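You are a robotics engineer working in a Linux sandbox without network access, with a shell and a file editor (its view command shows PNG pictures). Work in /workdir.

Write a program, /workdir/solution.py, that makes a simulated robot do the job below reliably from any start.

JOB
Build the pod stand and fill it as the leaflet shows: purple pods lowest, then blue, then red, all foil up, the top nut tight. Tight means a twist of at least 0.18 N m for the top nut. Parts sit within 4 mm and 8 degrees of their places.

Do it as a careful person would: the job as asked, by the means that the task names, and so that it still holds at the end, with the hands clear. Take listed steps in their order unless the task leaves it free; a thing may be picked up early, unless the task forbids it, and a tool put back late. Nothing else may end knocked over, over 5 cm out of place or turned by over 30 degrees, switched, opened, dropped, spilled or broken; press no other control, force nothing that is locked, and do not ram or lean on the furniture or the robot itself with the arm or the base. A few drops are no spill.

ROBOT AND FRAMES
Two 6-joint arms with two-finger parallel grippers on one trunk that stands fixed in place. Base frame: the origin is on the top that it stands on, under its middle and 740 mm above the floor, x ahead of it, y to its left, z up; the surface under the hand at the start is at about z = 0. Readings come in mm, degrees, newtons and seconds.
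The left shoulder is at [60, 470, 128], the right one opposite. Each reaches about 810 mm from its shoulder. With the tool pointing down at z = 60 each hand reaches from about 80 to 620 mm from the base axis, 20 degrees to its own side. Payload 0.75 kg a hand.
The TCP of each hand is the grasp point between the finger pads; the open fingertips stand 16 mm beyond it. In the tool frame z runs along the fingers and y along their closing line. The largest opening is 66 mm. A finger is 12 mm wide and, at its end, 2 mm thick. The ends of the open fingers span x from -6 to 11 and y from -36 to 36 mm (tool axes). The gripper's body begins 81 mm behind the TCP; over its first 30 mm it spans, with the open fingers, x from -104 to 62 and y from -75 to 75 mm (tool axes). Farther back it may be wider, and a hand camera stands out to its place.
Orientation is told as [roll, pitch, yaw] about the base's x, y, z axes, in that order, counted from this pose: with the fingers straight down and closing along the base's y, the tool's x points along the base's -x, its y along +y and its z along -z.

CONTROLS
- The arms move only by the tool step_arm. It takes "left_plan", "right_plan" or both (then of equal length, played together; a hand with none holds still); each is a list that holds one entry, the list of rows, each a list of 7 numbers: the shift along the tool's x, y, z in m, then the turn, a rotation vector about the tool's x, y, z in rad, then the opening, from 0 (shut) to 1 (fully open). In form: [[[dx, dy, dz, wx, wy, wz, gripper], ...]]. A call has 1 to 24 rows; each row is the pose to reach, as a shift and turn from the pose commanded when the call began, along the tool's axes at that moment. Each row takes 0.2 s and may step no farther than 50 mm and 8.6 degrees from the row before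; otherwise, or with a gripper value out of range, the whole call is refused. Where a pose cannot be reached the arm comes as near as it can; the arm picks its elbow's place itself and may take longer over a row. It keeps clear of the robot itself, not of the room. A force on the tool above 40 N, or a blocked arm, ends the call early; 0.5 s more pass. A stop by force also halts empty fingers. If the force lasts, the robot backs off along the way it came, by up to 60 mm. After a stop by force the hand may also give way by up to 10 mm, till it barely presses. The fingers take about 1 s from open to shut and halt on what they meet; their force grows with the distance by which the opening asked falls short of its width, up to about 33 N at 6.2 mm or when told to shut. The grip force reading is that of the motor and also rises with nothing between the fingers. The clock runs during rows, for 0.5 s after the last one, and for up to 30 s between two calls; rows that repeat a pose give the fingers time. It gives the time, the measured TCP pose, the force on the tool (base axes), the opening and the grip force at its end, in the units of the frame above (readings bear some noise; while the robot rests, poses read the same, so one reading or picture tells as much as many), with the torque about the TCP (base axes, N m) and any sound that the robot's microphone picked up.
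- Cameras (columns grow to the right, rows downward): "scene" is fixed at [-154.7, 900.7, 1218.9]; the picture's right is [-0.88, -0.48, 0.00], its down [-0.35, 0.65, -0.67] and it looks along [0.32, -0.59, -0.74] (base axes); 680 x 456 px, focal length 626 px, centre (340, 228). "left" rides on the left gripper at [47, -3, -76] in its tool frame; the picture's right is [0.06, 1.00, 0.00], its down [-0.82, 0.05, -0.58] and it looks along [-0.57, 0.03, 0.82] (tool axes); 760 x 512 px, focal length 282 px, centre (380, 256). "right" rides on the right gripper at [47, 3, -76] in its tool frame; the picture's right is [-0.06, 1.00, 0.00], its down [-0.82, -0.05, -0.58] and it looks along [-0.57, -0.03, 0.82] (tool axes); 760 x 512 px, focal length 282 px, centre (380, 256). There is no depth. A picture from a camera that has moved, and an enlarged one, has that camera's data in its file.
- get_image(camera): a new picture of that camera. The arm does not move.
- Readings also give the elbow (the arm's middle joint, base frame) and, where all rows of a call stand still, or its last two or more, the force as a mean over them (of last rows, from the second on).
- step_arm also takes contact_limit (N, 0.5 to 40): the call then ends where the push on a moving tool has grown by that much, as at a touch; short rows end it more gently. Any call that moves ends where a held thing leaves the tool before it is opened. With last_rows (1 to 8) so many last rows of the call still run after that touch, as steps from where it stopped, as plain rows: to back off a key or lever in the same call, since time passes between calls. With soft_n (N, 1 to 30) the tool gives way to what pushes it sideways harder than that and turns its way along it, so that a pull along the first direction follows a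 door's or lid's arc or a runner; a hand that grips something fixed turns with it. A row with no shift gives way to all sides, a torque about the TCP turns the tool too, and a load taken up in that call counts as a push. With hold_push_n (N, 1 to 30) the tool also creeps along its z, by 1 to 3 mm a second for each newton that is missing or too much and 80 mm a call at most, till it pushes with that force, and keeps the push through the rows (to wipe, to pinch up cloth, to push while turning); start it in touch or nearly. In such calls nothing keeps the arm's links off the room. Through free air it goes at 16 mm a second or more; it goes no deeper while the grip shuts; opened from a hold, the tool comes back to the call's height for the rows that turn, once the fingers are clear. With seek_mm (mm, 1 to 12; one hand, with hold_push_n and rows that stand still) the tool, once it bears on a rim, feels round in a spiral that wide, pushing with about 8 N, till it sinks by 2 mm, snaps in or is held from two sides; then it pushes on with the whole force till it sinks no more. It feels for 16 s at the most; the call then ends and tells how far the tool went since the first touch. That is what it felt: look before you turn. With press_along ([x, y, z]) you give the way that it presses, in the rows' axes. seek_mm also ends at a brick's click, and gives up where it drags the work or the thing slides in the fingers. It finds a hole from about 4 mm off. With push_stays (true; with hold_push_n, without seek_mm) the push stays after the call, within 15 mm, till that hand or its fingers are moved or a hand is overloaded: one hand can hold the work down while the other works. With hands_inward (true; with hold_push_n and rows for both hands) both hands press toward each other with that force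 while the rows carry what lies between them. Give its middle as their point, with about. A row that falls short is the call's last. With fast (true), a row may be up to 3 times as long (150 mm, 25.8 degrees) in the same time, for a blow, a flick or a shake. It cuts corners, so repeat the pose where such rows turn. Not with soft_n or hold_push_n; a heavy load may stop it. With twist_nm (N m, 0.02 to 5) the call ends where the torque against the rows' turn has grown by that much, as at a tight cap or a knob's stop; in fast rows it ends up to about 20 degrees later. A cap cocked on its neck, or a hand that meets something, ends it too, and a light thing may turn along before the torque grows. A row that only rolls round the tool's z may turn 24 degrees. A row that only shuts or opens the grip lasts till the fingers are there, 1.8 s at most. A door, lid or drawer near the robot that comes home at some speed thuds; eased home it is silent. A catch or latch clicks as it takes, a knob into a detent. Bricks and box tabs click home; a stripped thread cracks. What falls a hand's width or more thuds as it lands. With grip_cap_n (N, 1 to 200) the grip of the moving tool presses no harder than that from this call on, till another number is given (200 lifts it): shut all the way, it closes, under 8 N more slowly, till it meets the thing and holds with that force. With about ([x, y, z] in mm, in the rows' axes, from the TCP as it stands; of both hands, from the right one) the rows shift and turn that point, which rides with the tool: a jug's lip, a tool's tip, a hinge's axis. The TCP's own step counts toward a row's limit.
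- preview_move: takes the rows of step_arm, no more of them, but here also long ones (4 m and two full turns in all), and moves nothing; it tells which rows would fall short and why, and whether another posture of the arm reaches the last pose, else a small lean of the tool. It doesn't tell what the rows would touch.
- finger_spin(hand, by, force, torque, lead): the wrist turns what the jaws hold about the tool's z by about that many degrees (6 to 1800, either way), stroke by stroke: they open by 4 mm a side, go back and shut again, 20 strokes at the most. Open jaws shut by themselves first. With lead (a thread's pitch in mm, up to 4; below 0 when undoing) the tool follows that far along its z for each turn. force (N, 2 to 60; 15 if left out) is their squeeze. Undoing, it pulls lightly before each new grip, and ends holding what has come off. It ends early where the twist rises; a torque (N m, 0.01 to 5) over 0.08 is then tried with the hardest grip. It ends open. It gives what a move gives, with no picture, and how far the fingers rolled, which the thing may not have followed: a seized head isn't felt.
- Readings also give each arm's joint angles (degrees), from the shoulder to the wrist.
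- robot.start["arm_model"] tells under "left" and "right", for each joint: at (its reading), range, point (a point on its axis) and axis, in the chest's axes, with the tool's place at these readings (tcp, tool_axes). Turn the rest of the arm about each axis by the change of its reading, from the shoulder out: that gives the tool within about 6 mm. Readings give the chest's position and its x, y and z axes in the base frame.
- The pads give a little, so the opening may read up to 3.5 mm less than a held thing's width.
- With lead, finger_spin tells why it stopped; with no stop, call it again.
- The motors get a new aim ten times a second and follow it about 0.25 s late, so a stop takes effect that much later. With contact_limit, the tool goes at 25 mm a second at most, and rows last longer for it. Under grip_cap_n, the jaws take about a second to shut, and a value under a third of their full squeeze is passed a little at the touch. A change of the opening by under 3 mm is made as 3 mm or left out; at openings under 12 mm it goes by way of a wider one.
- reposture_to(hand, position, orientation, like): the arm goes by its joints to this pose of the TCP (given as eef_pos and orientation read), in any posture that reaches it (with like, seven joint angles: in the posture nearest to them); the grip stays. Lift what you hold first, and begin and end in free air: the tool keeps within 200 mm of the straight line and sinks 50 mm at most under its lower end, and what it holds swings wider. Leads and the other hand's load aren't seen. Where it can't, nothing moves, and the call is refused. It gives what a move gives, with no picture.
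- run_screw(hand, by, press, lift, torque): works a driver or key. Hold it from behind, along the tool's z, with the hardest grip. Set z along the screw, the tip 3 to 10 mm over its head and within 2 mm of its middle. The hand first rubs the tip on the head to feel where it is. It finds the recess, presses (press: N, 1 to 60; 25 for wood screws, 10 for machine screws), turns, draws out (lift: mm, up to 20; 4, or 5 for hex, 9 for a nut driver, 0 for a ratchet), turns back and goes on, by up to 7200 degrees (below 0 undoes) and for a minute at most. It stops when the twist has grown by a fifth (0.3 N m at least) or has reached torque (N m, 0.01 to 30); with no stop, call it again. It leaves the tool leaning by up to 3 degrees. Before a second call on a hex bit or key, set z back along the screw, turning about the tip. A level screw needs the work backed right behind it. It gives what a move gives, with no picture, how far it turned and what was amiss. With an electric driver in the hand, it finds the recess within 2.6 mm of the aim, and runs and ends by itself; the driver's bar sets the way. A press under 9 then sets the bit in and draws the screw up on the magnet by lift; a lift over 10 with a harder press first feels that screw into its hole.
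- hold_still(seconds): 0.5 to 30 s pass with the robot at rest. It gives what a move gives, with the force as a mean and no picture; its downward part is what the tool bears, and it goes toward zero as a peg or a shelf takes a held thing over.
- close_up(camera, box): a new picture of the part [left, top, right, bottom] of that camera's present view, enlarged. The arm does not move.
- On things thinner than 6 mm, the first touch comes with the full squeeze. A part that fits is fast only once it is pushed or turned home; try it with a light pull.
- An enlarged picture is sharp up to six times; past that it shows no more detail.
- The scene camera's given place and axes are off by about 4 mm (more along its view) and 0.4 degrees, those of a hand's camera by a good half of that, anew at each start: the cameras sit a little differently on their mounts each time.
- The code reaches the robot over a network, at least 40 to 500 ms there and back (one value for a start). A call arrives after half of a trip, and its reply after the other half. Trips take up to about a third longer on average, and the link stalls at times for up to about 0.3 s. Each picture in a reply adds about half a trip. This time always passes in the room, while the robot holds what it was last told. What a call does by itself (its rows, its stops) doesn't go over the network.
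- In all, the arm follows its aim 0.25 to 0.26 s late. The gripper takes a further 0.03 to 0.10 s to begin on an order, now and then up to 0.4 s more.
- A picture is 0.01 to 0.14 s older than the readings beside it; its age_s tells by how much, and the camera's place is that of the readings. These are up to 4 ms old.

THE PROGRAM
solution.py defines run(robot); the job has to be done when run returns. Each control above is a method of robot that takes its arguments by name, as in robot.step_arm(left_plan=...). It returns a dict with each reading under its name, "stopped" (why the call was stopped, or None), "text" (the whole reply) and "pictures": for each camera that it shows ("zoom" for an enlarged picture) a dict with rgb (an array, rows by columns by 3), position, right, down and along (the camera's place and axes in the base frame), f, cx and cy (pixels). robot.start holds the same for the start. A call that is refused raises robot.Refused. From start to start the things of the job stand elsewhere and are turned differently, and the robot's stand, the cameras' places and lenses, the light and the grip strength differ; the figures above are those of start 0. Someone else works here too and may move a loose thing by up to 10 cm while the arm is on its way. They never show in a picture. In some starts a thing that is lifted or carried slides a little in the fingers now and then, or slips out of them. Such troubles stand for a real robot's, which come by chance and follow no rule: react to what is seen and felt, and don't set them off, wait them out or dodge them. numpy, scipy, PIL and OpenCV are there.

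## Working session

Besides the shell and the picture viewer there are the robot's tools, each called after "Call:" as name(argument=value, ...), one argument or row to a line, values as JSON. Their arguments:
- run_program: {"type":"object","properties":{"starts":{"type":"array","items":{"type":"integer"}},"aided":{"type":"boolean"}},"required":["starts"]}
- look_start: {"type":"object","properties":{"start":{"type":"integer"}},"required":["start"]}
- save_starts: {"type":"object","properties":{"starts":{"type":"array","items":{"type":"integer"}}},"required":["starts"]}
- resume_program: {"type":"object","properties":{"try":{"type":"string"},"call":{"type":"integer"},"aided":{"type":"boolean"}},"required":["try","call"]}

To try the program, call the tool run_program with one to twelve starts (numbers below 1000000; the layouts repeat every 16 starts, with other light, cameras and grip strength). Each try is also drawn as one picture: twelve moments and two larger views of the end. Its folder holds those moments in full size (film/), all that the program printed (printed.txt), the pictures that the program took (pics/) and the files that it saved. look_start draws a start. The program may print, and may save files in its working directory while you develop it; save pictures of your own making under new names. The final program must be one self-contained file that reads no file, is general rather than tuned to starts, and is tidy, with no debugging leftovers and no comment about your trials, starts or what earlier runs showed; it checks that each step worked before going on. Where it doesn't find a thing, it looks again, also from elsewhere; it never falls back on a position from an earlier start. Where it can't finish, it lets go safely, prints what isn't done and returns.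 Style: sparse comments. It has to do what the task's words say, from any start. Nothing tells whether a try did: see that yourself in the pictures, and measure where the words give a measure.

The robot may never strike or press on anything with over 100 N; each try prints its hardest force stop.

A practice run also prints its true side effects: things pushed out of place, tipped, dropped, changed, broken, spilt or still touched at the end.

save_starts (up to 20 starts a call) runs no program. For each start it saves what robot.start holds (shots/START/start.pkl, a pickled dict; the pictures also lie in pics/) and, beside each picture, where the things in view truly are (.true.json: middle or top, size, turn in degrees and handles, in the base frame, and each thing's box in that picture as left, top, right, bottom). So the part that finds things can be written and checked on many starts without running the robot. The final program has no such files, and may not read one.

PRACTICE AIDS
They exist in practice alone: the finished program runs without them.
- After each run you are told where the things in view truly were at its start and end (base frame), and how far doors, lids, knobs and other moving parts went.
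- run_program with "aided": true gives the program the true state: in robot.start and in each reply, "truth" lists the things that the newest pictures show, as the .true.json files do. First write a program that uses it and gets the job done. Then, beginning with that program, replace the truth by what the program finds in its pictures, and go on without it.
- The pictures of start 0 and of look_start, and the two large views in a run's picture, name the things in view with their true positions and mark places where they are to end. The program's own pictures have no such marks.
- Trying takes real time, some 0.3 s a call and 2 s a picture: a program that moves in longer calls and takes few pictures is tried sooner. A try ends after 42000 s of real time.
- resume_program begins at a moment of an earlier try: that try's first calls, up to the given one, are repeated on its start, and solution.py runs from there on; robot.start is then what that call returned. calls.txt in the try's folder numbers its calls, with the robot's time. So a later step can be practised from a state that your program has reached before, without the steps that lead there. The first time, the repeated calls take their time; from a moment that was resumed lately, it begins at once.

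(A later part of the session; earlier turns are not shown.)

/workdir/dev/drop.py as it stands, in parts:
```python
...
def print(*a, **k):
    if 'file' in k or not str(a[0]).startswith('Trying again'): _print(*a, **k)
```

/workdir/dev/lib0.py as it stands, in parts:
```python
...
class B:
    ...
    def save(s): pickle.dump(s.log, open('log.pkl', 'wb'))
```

View /tmp/l48.png

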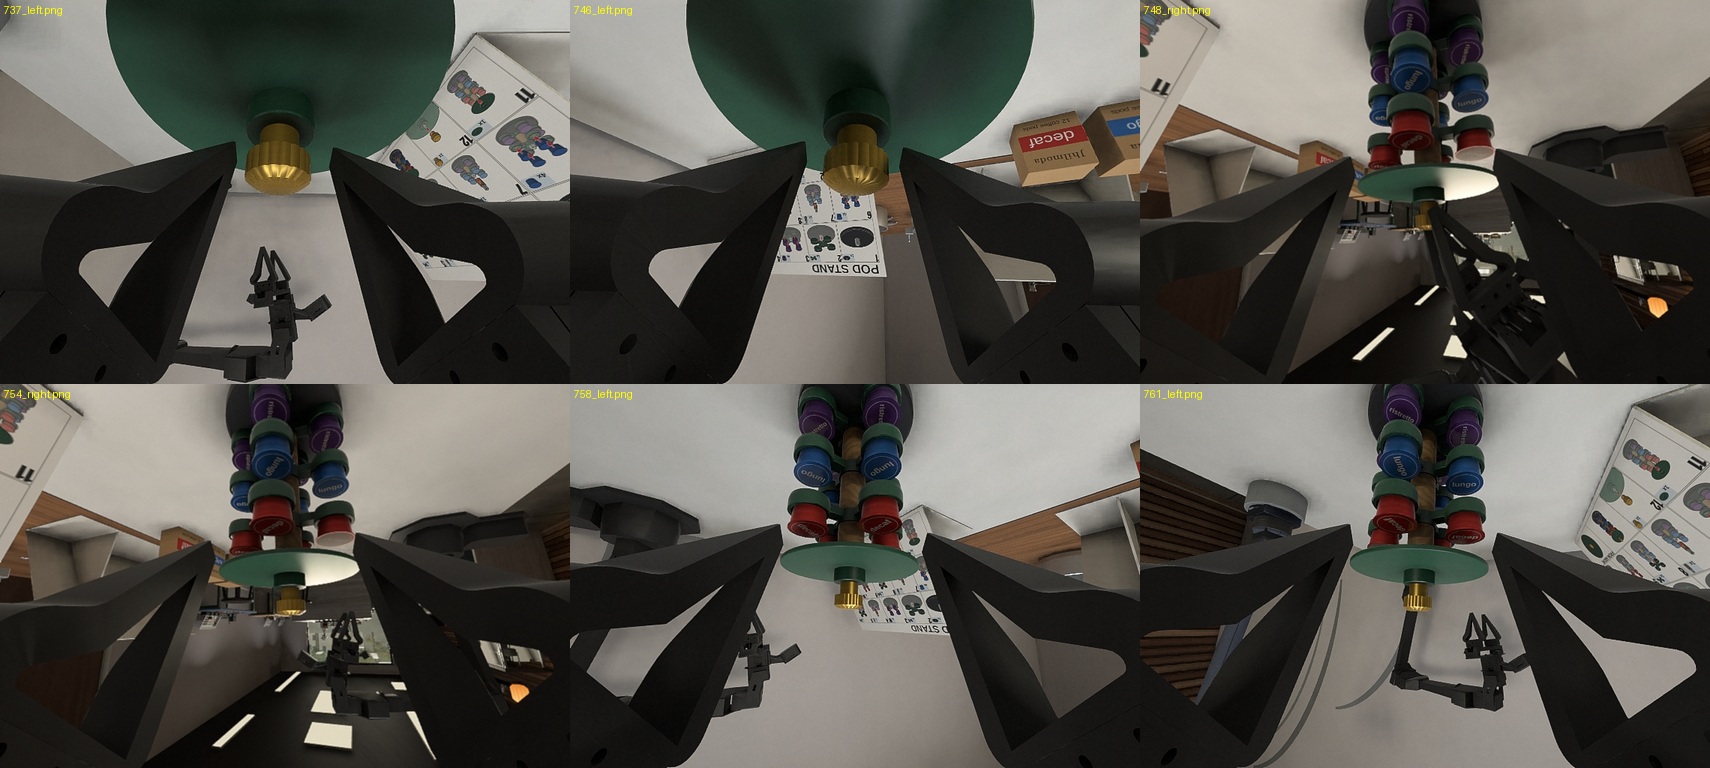

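View /workdir/runs/049_start47/film.png

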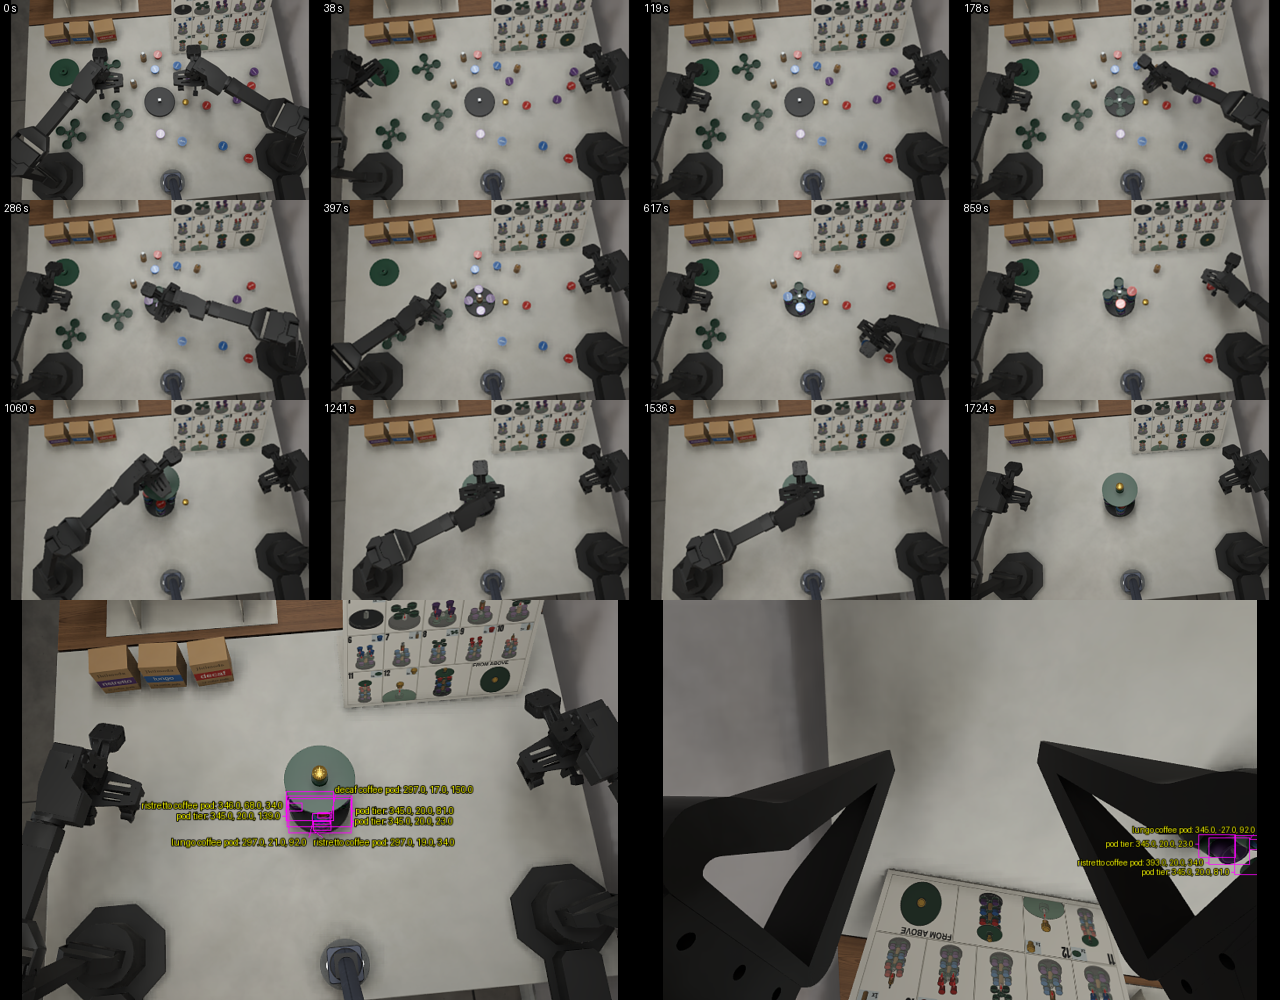

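```bash
cd /workdir && cat > dev/lastall.py <<'EOF'
import sys, glob, os
from PIL import Image, ImageDraw
runs = sorted(glob.glob('runs/048_start*') + glob.glob('runs/049_start*'), key=lambda p: int(p.split('start')[1]))
W, H = 220, 330
out = Image.new('RGB', (W * 8, H * 4))
for i, r in enumerate(runs):
    fs = sorted(glob.glob(r + '/pics/*.png'), key=lambda p: int(os.path.basename(p).split('_')[0]))
    for k, side in enumerate(('left', 'right')):
        f = [f for f in fs if f.endswith(side + '.png')][-1]
        im = Image.open(f).convert('RGB').crop((380 - W // 2, 0, 380 + W // 2, H)).rotate(180)
        im = im.point(lambda v: int(255 * (v / 255) ** 0.75))
        ImageDraw.Draw(im).text((4, 4), r.split('start')[1] + ' ' + side, fill=(255, 255, 0))
        j = 2 * i + k
        out.paste(im, (W * (j % 8), H * (j // 8)))
out.save(sys.argv[1])
EOF
rm -f /tmp/lall.png; python3 dev/lastall.py /tmp/lall.png
grep -n -E "open\(|pickle|truth|imwrite|\.save|np\.load|sleep|^import|^from|print\(" solution.py; echo ---; grep -n "#" solution.py | cut -c1-170
```

```text
5:from functools import lru_cache
7:import cv2
8:import numpy as np
9:from scipy.ndimage import gaussian_filter1d
10:from scipy.spatial import ConvexHull
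11:from scipy.spatial.distance import cdist
12:from scipy.spatial.transform import Rotation
2025:                print(f"Trying again: {trouble}.")
2041:                    print(f"The {arm.side} hand is not clear yet: {trouble}.")
2048:        print("The stand is built and filled, and its nut is tight.")
2052:        print(f"Stopped: {trouble}. Not done: {', '.join(left)}.")
---
24:# ---------------------------------------------------------------- geometry
120:# ---------------------------------------------------------------- shapes
290:        self.drums = np.array(drums, float)  # upright cylinders (x, y, radius, top) that enclose it
295:        self.steady = (33 if colour in (PURPLE, BLUE, RED) else 15) * DEG  # let go at less lean, it rocks upright
296:        # the shares of its outline that a true fit bears out at least, and that a false fit does not reach
333:# ---------------------------------------------------------------- vision
335:# hue, its tolerance, least saturation and least chroma, once the table has been made white
623:# ---------------------------------------------------------------- arms
628:# how far the joint zeros, the foot's place and lean and the camera's mount may be from what is read
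653:        self.extra = np.zeros((6, 2))  # added to the sag and to the drag
689:        self.attempts = 0  # to seat the held thing
835:# ---------------------------------------------------------------- calibration
893:# ---------------------------------------------------------------- the room
895:# tool poses (x, y, z, heading, tilt) of the right arm that show its half of the table; mirrored for the left
900:RAIL_ENDS = np.array([(0, 64, -89, 46), (0, -64, -89, 46)], float)  # the robot keeps these farther from its body
1027:        self.gone = []  # things as they were last thought to be
1028:        self.tried = []  # the grips tried since the stand last changed
1152:# ---------------------------------------------------------------- choosing grips
1369:# ---------------------------------------------------------------- keeping track
1373:THREAD = 7.3  # the nut slides down the stud until it is this high above the lid
1614:# ---------------------------------------------------------------- handling
1798:        if kind not in PODS:  # so that the stand is not under load when the fingers open
1817:# ---------------------------------------------------------------- the job
1820:SNUG, TIGHT = 0.15, (0.33, 0.26, 0.2)  # twists in N m that end a stroke
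1821:PLAY = 3 * DEG  # of a part on its square peg, to either side
1822:UNWIND = (20 * DEG, -5 * DEG)  # turns that centre the square pegs in their play once the nut is tight
1827:    checked = False  # whether the covered pods have been looked at since the stand last changed
1970:        if kind is LID:  # it will hide the stand from the hand that holds it
```

View /tmp/lall.png

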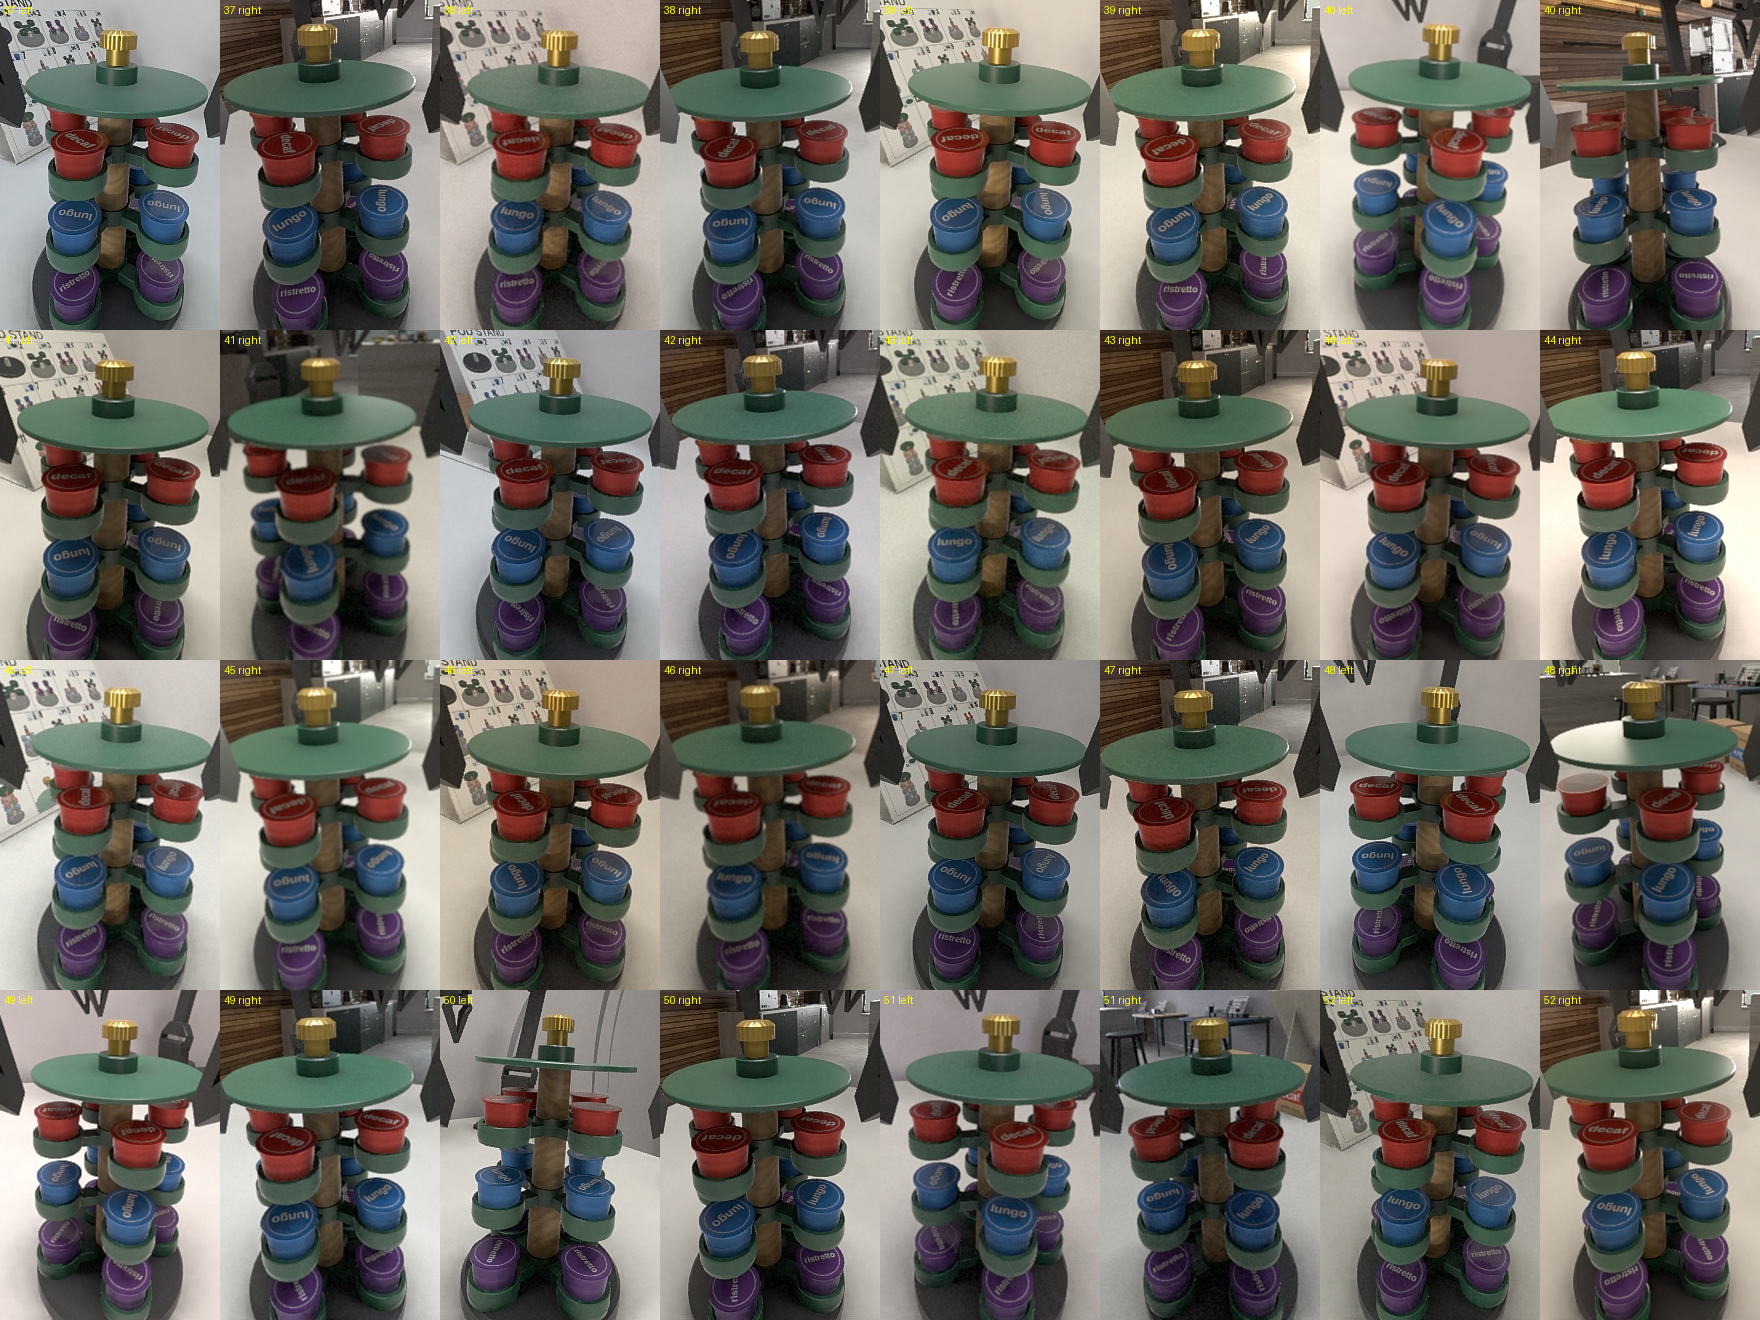

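```bash
cd /workdir && cmp solution.py bak/final_a.py && cat > dev/measure.py <<'EOF'
import numpy as np
def run(robot):
    seen = {}
    for cam in ('scene', 'left', 'right'):
        tr = robot.get_image(camera=cam)['truth']
        tr = tr['things'] if isinstance(tr, dict) else tr
        for t in tr:
            p = t.get('middle') or t.get('top')
            seen[(t['name'], tuple(p))] = t
    first = True
    for (n, p), t in sorted(seen.items(), key=lambda kv: kv[0][1][2]):
        if first: print(t); first = False
        if np.hypot(p[0] - 345, p[1]) < 130: print(n, p, t.get('yaw'))
EOF
cp dev/measure.py solution.py; tail -1 runs/049_start46/calls.txt; tail -1 runs/049_start49/calls.txt; ls shots/0 shots/0/pics | head; head -c 700 shots/0/pics/*scene*.true.json
```

```text
737 1493.2 s step_arm
777 1662.6 s step_arm
shots/0:
pics
start.pkl

shots/0/pics:
000_left.json
000_left.png
000_left.true.json
000_right.json
000_right.png
{"time_s": 0.0, "things": [{"name": "pod tier", "centre": [366.0, 185.0, 7.0], "size": [136.0, 136.0, 14.0], "yaw": -3.0, "tilt": 0, "foot_top_z": [0.0, 14.0], "box": [267, 281, 317, 326]}, {"name": "ristretto coffee pod", "centre": [265.0, -115.0, 14.0], "size": [38.0, 38.0, 27.0], "yaw": 4.0, "tilt": 0, "foot_top_z": [0.0, 27.0], "box": [379, 226, 393, 242]}, {"name": "ristretto coffee pod", "centre": [193.0, -80.0, 14.0], "size": [38.0, 38.0, 27.0], "yaw": 123.0, "tilt": 0, "foot_top_z": [0.0, 27.0], "box": [398, 245, 413, 262]}, {"name": "ristretto coffee pod", "centre": [479.0, -211.0, 14.0], "size": [38.0, 38.0, 27.0], "yaw": -130.0, "tilt": 0, "foot_top_z": [0.0, 27.0]}, {"name": "ris
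```

```bash
cd /workdir && cat > dev/measure.py <<'EOF'
import numpy as np
def run(robot):
    seen = {}
    for cam in ('scene', 'left', 'right'):
        tr = robot.get_image(camera=cam)['truth']
        tr = tr['things'] if isinstance(tr, dict) else tr
        for t in tr:
            if 'centre' in t: seen[(t['name'], tuple(t['centre']))] = t
    for (n, p), t in sorted(seen.items(), key=lambda kv: kv[0][1][2]):
        if np.hypot(p[0] - 345, p[1]) < 130: print(n, p, t.get('yaw'), 'tilt', t.get('tilt'))
EOF
cp dev/measure.py solution.py
```

```text
(no output)
```

Call:
resume_program(
  try="049_start46",
  call=737,
  aided=true,
)

```text
start 46: the program ran to its end; ended at 1494 s after 3 calls; force stops 0; side effects: none; picture: runs/050_start46/film.png
truly, at the start (base frame, mm): pod tier middle [126.0, 259.0, 7.0], turned 174.0 degrees; ristretto coffee pod middle [370.0, -121.0, 14.0], turned -121.0 degrees; ristretto coffee pod middle [520.0, -212.0, 14.0], turned 14.0 degrees; ristretto coffee pod middle [328.0, -364.0, 14.0], turned -166.0 degrees; ristretto coffee pod middle [143.0, -347.0, 14.0], turned -177.0 degrees; post middle [614.0, 303.0, 37.0], turned -12.0 degrees; pod tier middle [323.0, 379.0, 7.0], turned 23.0 degrees; lungo coffee pod middle [243.0, -335.0, 14.0], turned 107.0 degrees; lungo coffee pod middle [448.0, -109.0, 14.0], turned 176.0 degrees; lungo coffee pod middle [426.0, -480.0, 14.0], turned -84.0 degrees; lungo coffee pod middle [260.0, -231.0, 14.0], turned 2.0 degrees; post middle [417.0, 162.0, 37.0], turned -95.0 degrees; pod tier middle [545.0, 153.0, 7.0], turned 137.0 degrees; decaf coffee pod middle [219.0, -116.0, 14.0], turned 16.0 degrees; decaf coffee pod middle [454.0, -289.0, 14.0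], turned 51.0 degrees; decaf coffee pod middle [233.0, 103.0, 14.0], turned 14.0 degrees
truly, at the end (base frame, mm): pod tier middle [345.0, 20.0, 139.0], turned -176.0 degrees; ristretto coffee pod middle [345.0, 68.0, 34.0], turned -107.0 degrees; ristretto coffee pod middle [297.0, 19.0, 34.0], turned -166.0 degrees; ristretto coffee pod middle [393.0, 22.0, 34.0], turned 20.0 degrees; post middle [345.0, 20.0, 125.0], turned -85.0 degrees; pod tier middle [345.0, 20.0, 81.0], turned 0.0 degrees; lungo coffee pod middle [298.0, 21.0, 92.0], turned -9.0 degrees; lungo coffee pod middle [345.0, 68.0, 92.0], turned -26.0 degrees; post middle [345.0, 20.0, 67.0], turned -88.0 degrees; pod tier middle [345.0, 20.0, 23.0], turned 92.0 degrees; decaf coffee pod middle [342.0, 67.0, 150.0], turned -26.0 degrees; decaf coffee pod middle [298.0, 17.0, 150.0], turned 68.0 degrees; stand roof middle [345.0, 19.0, 198.0], turned -159.0 degrees; top nut middle [345.0, 20.0, 220.0], turned -35.0 degrees; pod stand leaflet middle [664.0, -270.0, 133.0], turned -90.0 degrees; ristretto pod carton middle [695.0, 460.0, 50.0], turned -87.0 degrees
pod tier (345.0, 20.0, 23.0) 92.0 tilt 0
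ristretto coffee pod (345.0, 68.0, 34.0) -107.0 tilt 0
ristretto coffee pod (347.0, -28.0, 34.0) 43.0 tilt 0
ristretto coffee pod (297.0, 19.0, 34.0) -166.0 tilt 0
ristretto coffee pod (393.0, 22.0, 34.0) 20.0 tilt 0
post (345.0, 20.0, 67.0) -88.0 tilt 0
pod tier (345.0, 20.0, 81.0) 0.0 tilt 0
lungo coffee pod (392.0, 20.0, 91.0) -169.0 tilt 0
lungo coffee pod (345.0, -27.0, 91.0) 20.0 tilt 0
lungo coffee pod (298.0, 21.0, 92.0) -9.0 tilt 0
lungo coffee pod (345.0, 68.0, 92.0) -26.0 tilt 0
post (345.0, 20.0, 125.0) -85.0 tilt 0
pod tier (345.0, 20.0, 139.0) -176.0 tilt 0
decaf coffee pod (393.0, 23.0, 149.0) 7.0 tilt 0
decaf coffee pod (349.0, -27.0, 149.0) -152.0 tilt 0
decaf coffee pod (342.0, 67.0, 150.0) -26.0 tilt 0
decaf coffee pod (298.0, 17.0, 150.0) 68.0 tilt 0
stand roof (345.0, 19.0, 198.0) -159.0 tilt 0
top nut (345.0, 20.0, 220.0) -35.0 tilt 0
```

Call:
resume_program(
  try="049_start49",
  call=777,
  aided=true,
)

```text
start 49: the program ran to its end; ended at 1664 s after 3 calls; force stops 0; side effects: none; picture: runs/051_start49/film.png
truly, at the start (base frame, mm): pod tier middle [206.0, 219.0, 7.0], turned -19.0 degrees; ristretto coffee pod middle [180.0, 81.0, 14.0], turned -99.0 degrees; ristretto coffee pod middle [96.0, -313.0, 14.0], turned 41.0 degrees; ristretto coffee pod middle [483.0, -165.0, 14.0], turned -79.0 degrees; ristretto coffee pod middle [463.0, -314.0, 14.0], turned -4.0 degrees; post middle [519.0, 42.0, 37.0], turned 119.0 degrees; pod tier middle [238.0, 450.0, 7.0], turned 95.0 degrees; lungo coffee pod middle [186.0, -228.0, 14.0], turned 175.0 degrees; lungo coffee pod middle [269.0, -282.0, 14.0], turned 5.0 degrees; lungo coffee pod middle [400.0, -124.0, 14.0], turned -156.0 degrees; lungo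 coffee pod middle [336.0, -262.0, 14.0], turned 74.0 degrees; post middle [335.0, 174.0, 37.0], turned 120.0 degrees; pod tier middle [555.0, 200.0, 7.0], turned 179.0 degrees; decaf coffee pod middle [405.0, -372.0, 14.0], turned -92.0 degrees; decaf coffee pod middle [487.0, -415.0, 14.0], turned 93.0 degrees; decaf coffee pod middle [211.0, -134.0, 14.0], turned -42.0 degrees
truly, at the end (base frame, mm): pod tier middle [345.0, 20.0, 81.0], turned 0.0 degrees; ristretto coffee pod middle [392.0, 21.0, 34.0], turned -127.0 degrees; ristretto coffee pod middle [344.0, 67.0, 34.0], turned -48.0 degrees; ristretto coffee pod middle [297.0, 18.0, 34.0], turned 13.0 degrees; post middle [345.0, 20.0, 67.0], turned 92.0 degrees; pod tier middle [345.0, 20.0, 139.0], turned -176.0 degrees; lungo coffee pod middle [298.0, 20.0, 92.0], turned -141.0 degrees; lungo coffee pod middle [345.0, 67.0, 91.0], turned 63.0 degrees; post middle [345.0, 20.0, 125.0], turned 94.0 degrees; pod tier middle [345.0, 20.0, 23.0], turned -178.0 degrees; decaf coffee pod middle [342.0, 67.0, 149.0], turned 2.0 degrees; decaf coffee pod middle [298.0, 16.0, 150.0], turned 165.0 degrees; stand roof middle [345.0, 19.0, 198.0], turned -162.0 degrees; top nut middle [345.0, 20.0, 220.0], turned -101.0 degrees; pod stand leaflet middle [664.0, -270.0, 133.0], turned -90.0 degrees; lungo pod carton middle [695.0, 350.0, 50.0], turned -92.0 degrees
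pod tier (345.0, 20.0, 23.0) -178.0 tilt 0
ristretto coffee pod (344.0, 67.0, 34.0) -48.0 tilt 0
ristretto coffee pod (297.0, 18.0, 34.0) 13.0 tilt 0
ristretto coffee pod (392.0, 21.0, 34.0) -127.0 tilt 0
post (345.0, 20.0, 67.0) 92.0 tilt 0
pod tier (345.0, 20.0, 81.0) 0.0 tilt 0
lungo coffee pod (345.0, 67.0, 91.0) 63.0 tilt 0
lungo coffee pod (392.0, 20.0, 92.0) 64.0 tilt 0
lungo coffee pod (298.0, 20.0, 92.0) -141.0 tilt 0
post (345.0, 20.0, 125.0) 94.0 tilt 0
pod tier (345.0, 20.0, 139.0) -176.0 tilt 0
decaf coffee pod (342.0, 67.0, 149.0) 2.0 tilt 0
decaf coffee pod (393.0, 23.0, 149.0) -6.0 tilt 0
decaf coffee pod (298.0, 16.0, 150.0) 165.0 tilt 0
threaded post (345.0, 20.0, 183.0) -86.0 tilt 0
stand roof (345.0, 19.0, 198.0) -162.0 tilt 0
top nut (345.0, 20.0, 220.0) -101.0 tilt 0
```

```bash
cd /workdir && cp bak/final_a.py solution.py && md5sum solution.py
```

```text
23444a405c78a6946f24d72301c6119c  solution.py
```

```bash
cd /workdir; echo; grep -n "def sight_tiers" -A32 src/*.py | cut -d- -f3- | cut -c1-160; echo; cat dev/hook.py; cat dev/build.sh
```

```text
src/60_watch.py:133:    def sight_tiers(self, view):
        """Measures in a view from the side how far each tier is turned."""
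        stand, frame = self.as_one(self.built)
        fit = view.fit_well(stand, frame, spread(4, np.array([1, 1, 2]) * DEG), 4, tries=3)
        if fit.good < 0.33:
            raise Trouble("the stand is not where it was")
        view.T = frame @ inverse(fit.T) @ view.T
        for tier, kind in zip(self.parts(TIER), PODS):
            things = [tier] + self.parts(kind)
            cover = outlines(thing for thing in self.built if thing not in things)
            prior = spread(0.5, np.array([0.1, 0.1, 4]) * DEG)
            fit = view.fit_any_yaw(self.as_one(things)[0], frame, prior, 2, cover, range(-12, 13, 3))
            for thing in things if fit.good > TIER.fair else ():
                thing.T = turned(frame, yaw_of(inverse(frame) @ fit.T)) @ inverse(frame) @ thing.T

    def judge(self, view, thing, T):
        """Whether a thing is at this pose (None if the view cannot tell), and the fit that tells so."""
        kind, cover = thing.kind, self.around(view.arm, thing)
        spin = np.array([3, 3, 4 if kind.square else 0.01]) * DEG
        near, far = (spread((1.5 * k, 1.5 * k, 2 + 2 * k), spin * k) for k in (1, 3))
        fit = view.fit_near_or_far(kind, T, near, far, 4, cover)
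        if kind in PODS and fit.good < kind.convincing:
            better = [tipped for tipped in view.fits_tipped(kind, T, cover) if tipped.good > max(fit.good, kind.fair) + 0.1]
            fit = max(better, key=lambda fit: fit.good, default=fit)
        aside, height, lean = (6.5, 4.5, 9) if kind in PODS else (4.0, 3.0 if kind is NUT else 4.5, 5)
        rise = fit.T[2, 3] - T[2, 3]
        there = apart(fit.T, T) < aside and abs(rise) < height and lean_of(fit.T) < lean * DEG
        if fit.seen < 0.45:
            return None, fit
        if there and fit.good > kind.fair:
            return True, fit
        return None if fit.good > 0.35 and (there or (kind in PODS and rise < -2.5)) else False, fit




# ======== dev hooks
import os, pickle, time, traceback, inspect as _insp
np.set_printoptions(suppress=True, precision=1, linewidth=220)
LOGF = open('log.txt', 'w'); BENCH = []; DRAW = [True]
def log(*a): print(*a, file=LOGF, flush=True)
def mmdeg(d): return np.r_[d[:3], np.degrees(d[3:])]
def callers(n=2, m=5):
    import sys
    f = sys._getframe(n); out = []
    while f and len(out) < m:
        if f.f_code.co_name not in ('g', '<lambda>', '<genexpr>', '<listcomp>', 'fit_near_or_far'): out.append(f.f_code.co_name)
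        f = f.f_back
    return out
def draw_fit(v, f, others, col):
    v.cache = getattr(v, 'cache', {})
    if 'im' not in v.cache: v.cache['im'] = np.ascontiguousarray(v.rgb[..., ::-1])
    r = f.kind.shape.outline(carry(inverse(f.T), v.T[:3, 3])); P = carry(f.T, r[:, :3]); P = P[v.shows(P, others)]
    for p in v.project(P)[0] - .5: cv2.circle(v.cache['im'], (int(p[0] * 16), int(p[1] * 16)), 10, col, -1, cv2.LINE_AA, 4)
    cv2.imwrite(f'ov_{v.n:04d}.jpg', v.cache['im'])
def wrapfit(_fit): return lambda self, kind, guess, prior, within, others=(), *a, **kw: fit(_fit, self, kind, guess, prior, within, others, *a, **kw)
def fit(_fit, self, kind, guess, prior, within, others=(), *a, **kw):
    f = _fit(self, kind, guess, prior, within, others, *a, **kw); st = callers()
    if 'find' not in st:
        log(f'    fit#{self.n} {st[0]} {getattr(kind, "name", "stand")} good {f.good:.2f} seen {f.seen:.2f} size {f.size:.0f} d', mmdeg(difference(f.T, guess)))
        if DRAW[0]: draw_fit(self, f, others, (0, 255, 255) if hasattr(kind, 'name') else (255, 255, 0))
    return f
View.fit_well = wrapfit(View.fit_well); View.fit_any_yaw = wrapfit(View.fit_any_yaw)
_look = Arm.look
def look(self, *a, **k):
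    v = _look(self, *a, **k); v.n = self.robot.n; b = BENCH[0]
    pickle.dump(dict(png=cv2.imencode('.png', v.rgb)[1], n=v.n, side=self.side, q=v.q, f=v.f, centre=v.centre, T=v.T, white=v.white, width=self.width, tool=self.tool(), errors=self.errors, truth=self.robot.truth,
        held=self.held and self.held.kind.name, grasp=self.grasp, caller=callers(), loose=[(t.kind.name, t.T, t.size) for t in b.loose], built=[(t.kind.name, t.T, t.size) for t in b.built]), open('views.pkl', 'ab'))
    return v
Arm.look = look
class Spy:
    def __init__(s, r): s.r = r; s.n = 0; s.start = r.start; s.Refused = r.Refused; s.truth = None; s.t = 0
    def __getattr__(s, name):
        def call(**k):
            try: r = getattr(s.r, name)(**k)
            except s.Refused as e: s.n += 1; log(f'    !#{s.n} {name} REFUSED {e}'); raise
            s.n += 1; s.truth = r.get('truth'); s.t = r.get('time_s', s.t)
            extra = [l for l in r['text'].split('\n') if l and not l.startswith(('time_s', 'left_', 'right_', 'chest', 'left joints', 'right joints', 'truth', 'head pan'))]
            if name not in ('get_image', 'close_up') and (extra or r['stopped']): log(f'    !#{s.n} {name}', r['stopped'], extra, callers(2, 6))
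            return r
        return call
def traced(cls, name, show=None, before=None):
    f = getattr(cls, name)
    def g(self, *a, **k):
        if before: log(f' >#{self.robot.n} {name}', before(self, *a, **k))
        try: r = f(self, *a, **k)
        except Exception as e: log(f'  #{self.robot.n} {name} raised {type(e).__name__}: {e}'); raise
        if show: log(f'  #{self.robot.n} {name}', show(self, r, *a, **k))
        return r
    setattr(cls, name, g)
def armstate(a): return f'w {a.width} gf {a.reading("grasp_force")} F {a.reading("force")} M {np.round(a.reading("moment") * 100)}'
def tname(t): return f'{t.kind.name} {t.T[:3, 3]} lean {lean_of(t.T) / DEG:.0f}'
traced(Arm, 'settle', lambda s, r, T, *a, **k: mmdeg(difference(s.tool(), T)))
traced(Arm, 'set_fingers', lambda s, r, *a, **k: armstate(s))
_glide = Arm.glide
def glide(self, T, *a, **k):
    try: _glide(self, T, *a, **k)
    finally:
        if k.get('touching'): log(f'  #{self.robot.n} touch', mmdeg(difference(self.tool(), T)), armstate(self))
Arm.glide = glide
traced(Builder, 'rub', lambda s, r, arm, T, rad, *a: f'r {rad} {mmdeg(difference(arm.tool() @ arm.grasp, T))} ' + armstate(arm))
traced(Builder, 'take', lambda s, r, o: f'{r} w {o.arm.width} q {o.arm.q / DEG}', lambda s, o: f'{tname(o.thing)} {o.arm.side} tilt {o.tilt / DEG:.0f} heading {wrap(o.heading) / DEG:.0f} cost {o.cost:.1f}')
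traced(Builder, 'stroke', lambda s, r, way, angle, step, torque, *a: f'{angle / DEG:.0f} tq {torque} stopped {r}')
traced(Builder, 'sight_nut', lambda s, r, *a: f'{r:.2f}')
traced(Builder, 'strokes', None, lambda s, *a: '')
traced(Builder, 'search', None, lambda s, k: k.name)
traced(Builder, 'inspect', lambda s, r: f'built {len(s.built)}', lambda s: '')
traced(Builder, 'look_under', lambda s, r: f'built {len(s.built)}', lambda s: '')
traced(Builder, 'review', lambda s, r, v, doubts: [(t.kind.name[0], n) for t, n in doubts.items()])
traced(Builder, 'sight_tiers', lambda s, r, v: [round(float(wrap(yaw_of(t.T) - yaw_of(s.parts(TIER)[0].T), QUARTER) / DEG), 1) for t in s.parts(TIER)[1:]])
traced(Builder, 'shift', None, lambda s, t: tname(t))
traced(Builder, 'put_down', None, lambda s, arm, *a: arm.held.kind.name)
traced(Builder, 'forget', None, lambda s, t: tname(t) + str(callers(3, 3)))
traced(Builder, 'find_stand', lambda s, r, v: r is not None)
traced(Builder, 'survey', lambda s, r: f'{len(s.loose)} things; missing {[k.name for k in KINDS if s.missing(k)]} surplus {[k.name for k in KINDS if sum(t.kind is k for t in s.loose) > k.count]}\n' + '\n'.join(f'  {a.side} {np.r_[a.errors[:6] / DEG, a.errors[6:9]]}' for a in s.arms))
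_ff = View.find_fallen
def ff(self, kind, *a):
    f = _ff(self, kind, *a); log(f'    fallen#{self.n} {kind.name}', f and (f.T[:3, 3], round(lean_of(f.T) / DEG), round(f.good, 2), round(f.seen, 2)))
    if f: draw_fit(self, f, (), (0, 0, 255))
    return f
View.find_fallen = ff
def snapshot(b):
    th = lambda t: t and (t.kind.name, t.T.copy(), t.size)
    return dict(arms=[dict(errors=a.errors, extra=a.friction.extra.copy(), mount=a.mount, white=a.white, aim=a.aim, opening=a.opening, held=th(a.held), grasp=a.grasp, q=a.q, grip=a.grip, attempts=a.attempts, reply={k: v for k, v in a.reply.items() if k != 'pictures'}) for a in b.arms],
                loose=[th(t) for t in b.loose], built=[th(t) for t in b.built], gone=[th(t) for t in b.gone])
def plain(s):
    for d in s['arms']: d['grip'] = d['grip'] and dict(d['grip'].__dict__)
    return s
def restore(b, s):
    K = {k.name: k for k in KINDS}; th = lambda t: t and Thing(K[t[0]], t[1], t[2])
    for a, d in zip(b.arms, s['arms']):
        a.note(d['reply']); a.errors, a.friction.extra, a.mount, a.white, a.aim, a.opening, a.held, a.grasp, a.q = d['errors'], d['extra'], d['mount'], d['white'], d['aim'], d['opening'], th(d['held']), d['grasp'], d['q']
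        if d.get('grip'): a.grip = Grip(0, 0, 0, 0, 0); a.grip.__dict__.update(d['grip']); a.attempts = d['attempts']
    b.loose, b.built = [th(t) for t in s['loose']], [th(t) for t in s['built']]; b.gone = [th(t) for t in s.get('gone', [])]
_adv = Builder.advance
def advance(self):
    held = next((a for a in self.arms if a.held), None)
    log(f'== #{self.robot.n} t {self.robot.t} cpu {time.process_time():.0f} built {len(self.built)} loose {len(self.loose)}', held.held.kind.name + ' held' if held else '')
    pickle.dump((self.robot.n, 'advance', plain(snapshot(self))), open('states.pkl', 'ab'))
    try: return _adv(self)
    except Trouble as e: log(f'TROUBLE #{self.robot.n} {e}'); raise
Builder.advance = advance
RESUME = None
_run = run
def main(b): return _build(b)
_build = Builder.build
Builder.build = lambda b: main(b)
_init = Builder.__init__
def init(b, spy):
    _init(b, spy); BENCH.append(b)
    if RESUME:
        with open(f'/workdir/runs/{RESUME[0]}/states.pkl', 'rb') as f:
            while True:
                n, name, s = pickle.load(f)
                if n == RESUME[1]: break
        restore(b, s); spy.n = n
Builder.__init__ = init
def run(robot):
    spy = Spy(robot)
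    if RESUME: spy.start = pickle.load(open(f'/workdir/runs/{RESUME[0]}/start.pkl', 'rb'))
    pickle.dump(dict(spy.start), open('start.pkl', 'wb'))
    try: _run(spy)
    except Exception as e: log(traceback.format_exc()); print('CRASHED', len(BENCH[0].built), type(e).__name__, e)
    log(f'END #{spy.n} t {spy.t} cpu {time.process_time():.0f}')
#!/bin/bash
# build.sh [dev files...] -> solution.py
cd /workdir; cat src/*.py "$@" > solution.py; python -m py_compile solution.py && wc -l solution.py
```

```bash
cd /workdir && ls runs | grep -E "^04[67]"; for r in runs/046_*; do echo == $r; grep -E "FIN" $r/printed.txt | grep -v probe | cut -c1-200 | sed -n 1,22p; done
```

```text
046_start0
046_start13
046_start14
046_start3
047_start1
047_start13
047_start3
== runs/046_start0
== runs/046_start13
== runs/046_start14
== runs/046_start3
```

```bash
cd /workdir && cat > dev/measure.py <<'EOF'
import numpy as np
def run(robot):
    seen = {}
    pic = robot.get_image(camera='scene')['pictures']['scene']
    for a in range(0, 360, 90):
        d = np.array([345 + 62 * np.cos(np.radians(a + 45)), 20 + 62 * np.sin(np.radians(a + 45)), 4]) - pic['position']
        u, v = (pic['cx'] + pic['f'] * (d @ pic['right']) / (d @ pic['along']), pic['cy'] + pic['f'] * (d @ pic['down']) / (d @ pic['along']))
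        tr = robot.close_up(camera='scene', box=[int(u - 24), int(v - 8), int(u + 24), int(v + 24)])['truth']
        for t in tr['things'] if isinstance(tr, dict) else tr:
            if 'centre' in t: seen[(t['name'], tuple(t['centre']))] = t
    for (n, p), t in sorted(seen.items(), key=lambda kv: kv[0][1][2]):
        if 'coffee' not in n: print(n, p, t.get('yaw'), 'tilt', t.get('tilt'))
EOF
cp dev/measure.py solution.py
```

```text
(no output)
```

Call:
resume_program(
  try="049_start49",
  call=777,
  aided=true,
)

```text
start 49: the program ran to its end; ended at 1665 s after 5 calls; force stops 0; side effects: none; picture: runs/052_start49/film.png
truly, at the start (base frame, mm): pod tier middle [206.0, 219.0, 7.0], turned -19.0 degrees; ristretto coffee pod middle [180.0, 81.0, 14.0], turned -99.0 degrees; ristretto coffee pod middle [96.0, -313.0, 14.0], turned 41.0 degrees; ristretto coffee pod middle [483.0, -165.0, 14.0], turned -79.0 degrees; ristretto coffee pod middle [463.0, -314.0, 14.0], turned -4.0 degrees; post middle [519.0, 42.0, 37.0], turned 119.0 degrees; pod tier middle [238.0, 450.0, 7.0], turned 95.0 degrees; lungo coffee pod middle [186.0, -228.0, 14.0], turned 175.0 degrees; lungo coffee pod middle [269.0, -282.0, 14.0], turned 5.0 degrees; lungo coffee pod middle [400.0, -124.0, 14.0], turned -156.0 degrees; lungo coffee pod middle [336.0, -262.0, 14.0], turned 74.0 degrees; post middle [335.0, 174.0, 37.0], turned 120.0 degrees; pod tier middle [555.0, 200.0, 7.0], turned 179.0 degrees; decaf coffee pod middle [405.0, -372.0, 14.0], turned -92.0 degrees; decaf coffee pod middle [487.0, -415.0, 14.0], turned 93.0 degrees; decaf coffee pod middle [211.0, -134.0, 14.0], turned -42.0 degrees
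truly, at the end (base frame, mm): pod tier middle [345.0, 20.0, 81.0], turned 0.0 degrees; ristretto coffee pod middle [392.0, 21.0, 34.0], turned -127.0 degrees; ristretto coffee pod middle [346.0, -27.0, 34.0], turned 149.0 degrees; ristretto coffee pod middle [344.0, 67.0, 34.0], turned -48.0 degrees; ristretto coffee pod middle [297.0, 18.0, 34.0], turned 13.0 degrees; post middle [345.0, 20.0, 67.0], turned 92.0 degrees; pod tier middle [345.0, 20.0, 139.0], turned -176.0 degrees; lungo coffee pod middle [298.0, 20.0, 92.0], turned -141.0 degrees; lungo coffee pod middle [345.0, 67.0, 91.0], turned 63.0 degrees; post middle [345.0, 20.0, 125.0], turned 94.0 degrees; pod tier middle [345.0, 20.0, 23.0], turned -178.0 degrees; decaf coffee pod middle [342.0, 67.0, 149.0], turned 2.0 degrees; decaf coffee pod middle [298.0, 16.0, 150.0], turned 165.0 degrees; stand roof middle [345.0, 19.0, 198.0], turned -162.0 degrees; top nut middle [345.0, 20.0, 220.0], turned -101.0 degrees; pod stand leaflet middle [664.0, -270.0, 133.0], turned -90.0 degrees
pod tier (345.0, 20.0, 23.0) -178.0 tilt 0
post (345.0, 20.0, 67.0) 92.0 tilt 0
pod tier (345.0, 20.0, 81.0) 0.0 tilt 0
post (345.0, 20.0, 125.0) 94.0 tilt 0
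pod tier (345.0, 20.0, 139.0) -176.0 tilt 0
```

Call:
resume_program(
  try="049_start46",
  call=737,
  aided=true,
)

```text
start 46: the program ran to its end; ended at 1494 s after 5 calls; force stops 0; side effects: none; picture: runs/053_start46/film.png
truly, at the start (base frame, mm): pod tier middle [126.0, 259.0, 7.0], turned 174.0 degrees; ristretto coffee pod middle [370.0, -121.0, 14.0], turned -121.0 degrees; ristretto coffee pod middle [520.0, -212.0, 14.0], turned 14.0 degrees; ristretto coffee pod middle [328.0, -364.0, 14.0], turned -166.0 degrees; ristretto coffee pod middle [143.0, -347.0, 14.0], turned -177.0 degrees; post middle [614.0, 303.0, 37.0], turned -12.0 degrees; pod tier middle [323.0, 379.0, 7.0], turned 23.0 degrees; lungo coffee pod middle [243.0, -335.0, 14.0], turned 107.0 degrees; lungo coffee pod middle [448.0, -109.0, 14.0], turned 176.0 degrees; lungo coffee pod middle [426.0, -480.0, 14.0], turned -84.0 degrees; lungo coffee pod middle [260.0, -231.0, 14.0], turned 2.0 degrees; post middle [417.0, 162.0, 37.0], turned -95.0 degrees; pod tier middle [545.0, 153.0, 7.0], turned 137.0 degrees; decaf coffee pod middle [219.0, -116.0, 14.0], turned 16.0 degrees; decaf coffee pod middle [454.0, -289.0, 14.0], turned 51.0 degrees; decaf coffee pod middle [233.0, 103.0, 14.0], turned 14.0 degrees
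truly, at the end (base frame, mm): pod tier middle [345.0, 20.0, 139.0], turned -176.0 degrees; ristretto coffee pod middle [345.0, 68.0, 34.0], turned -107.0 degrees; ristretto coffee pod middle [347.0, -28.0, 34.0], turned 43.0 degrees; ristretto coffee pod middle [297.0, 19.0, 34.0], turned -166.0 degrees; ristretto coffee pod middle [393.0, 22.0, 34.0], turned 20.0 degrees; post middle [345.0, 20.0, 125.0], turned -85.0 degrees; pod tier middle [345.0, 20.0, 81.0], turned 0.0 degrees; lungo coffee pod middle [298.0, 21.0, 92.0], turned -9.0 degrees; lungo coffee pod middle [392.0, 20.0, 91.0], turned -169.0 degrees; lungo coffee pod middle [345.0, 68.0, 92.0], turned -26.0 degrees; post middle [345.0, 20.0, 67.0], turned -88.0 degrees; pod tier middle [345.0, 20.0, 23.0], turned 92.0 degrees; decaf coffee pod middle [342.0, 67.0, 150.0], turned -26.0 degrees; decaf coffee pod middle [298.0, 17.0, 150.0], turned 68.0 degrees; stand roof middle [345.0, 19.0, 198.0], turned -159.0 degrees; top nut middle [345.0, 20.0, 220.0], turned -35.0 degrees
pod tier (345.0, 20.0, 23.0) 92.0 tilt 0
post (345.0, 20.0, 67.0) -88.0 tilt 0
pod tier (345.0, 20.0, 81.0) 0.0 tilt 0
post (345.0, 20.0, 125.0) -85.0 tilt 0
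pod tier (345.0, 20.0, 139.0) -176.0 tilt 0
```

```bash
cd /workdir && cp bak/final_a.py solution.py && md5sum solution.py
```

```text
23444a405c78a6946f24d72301c6119c  solution.py
```

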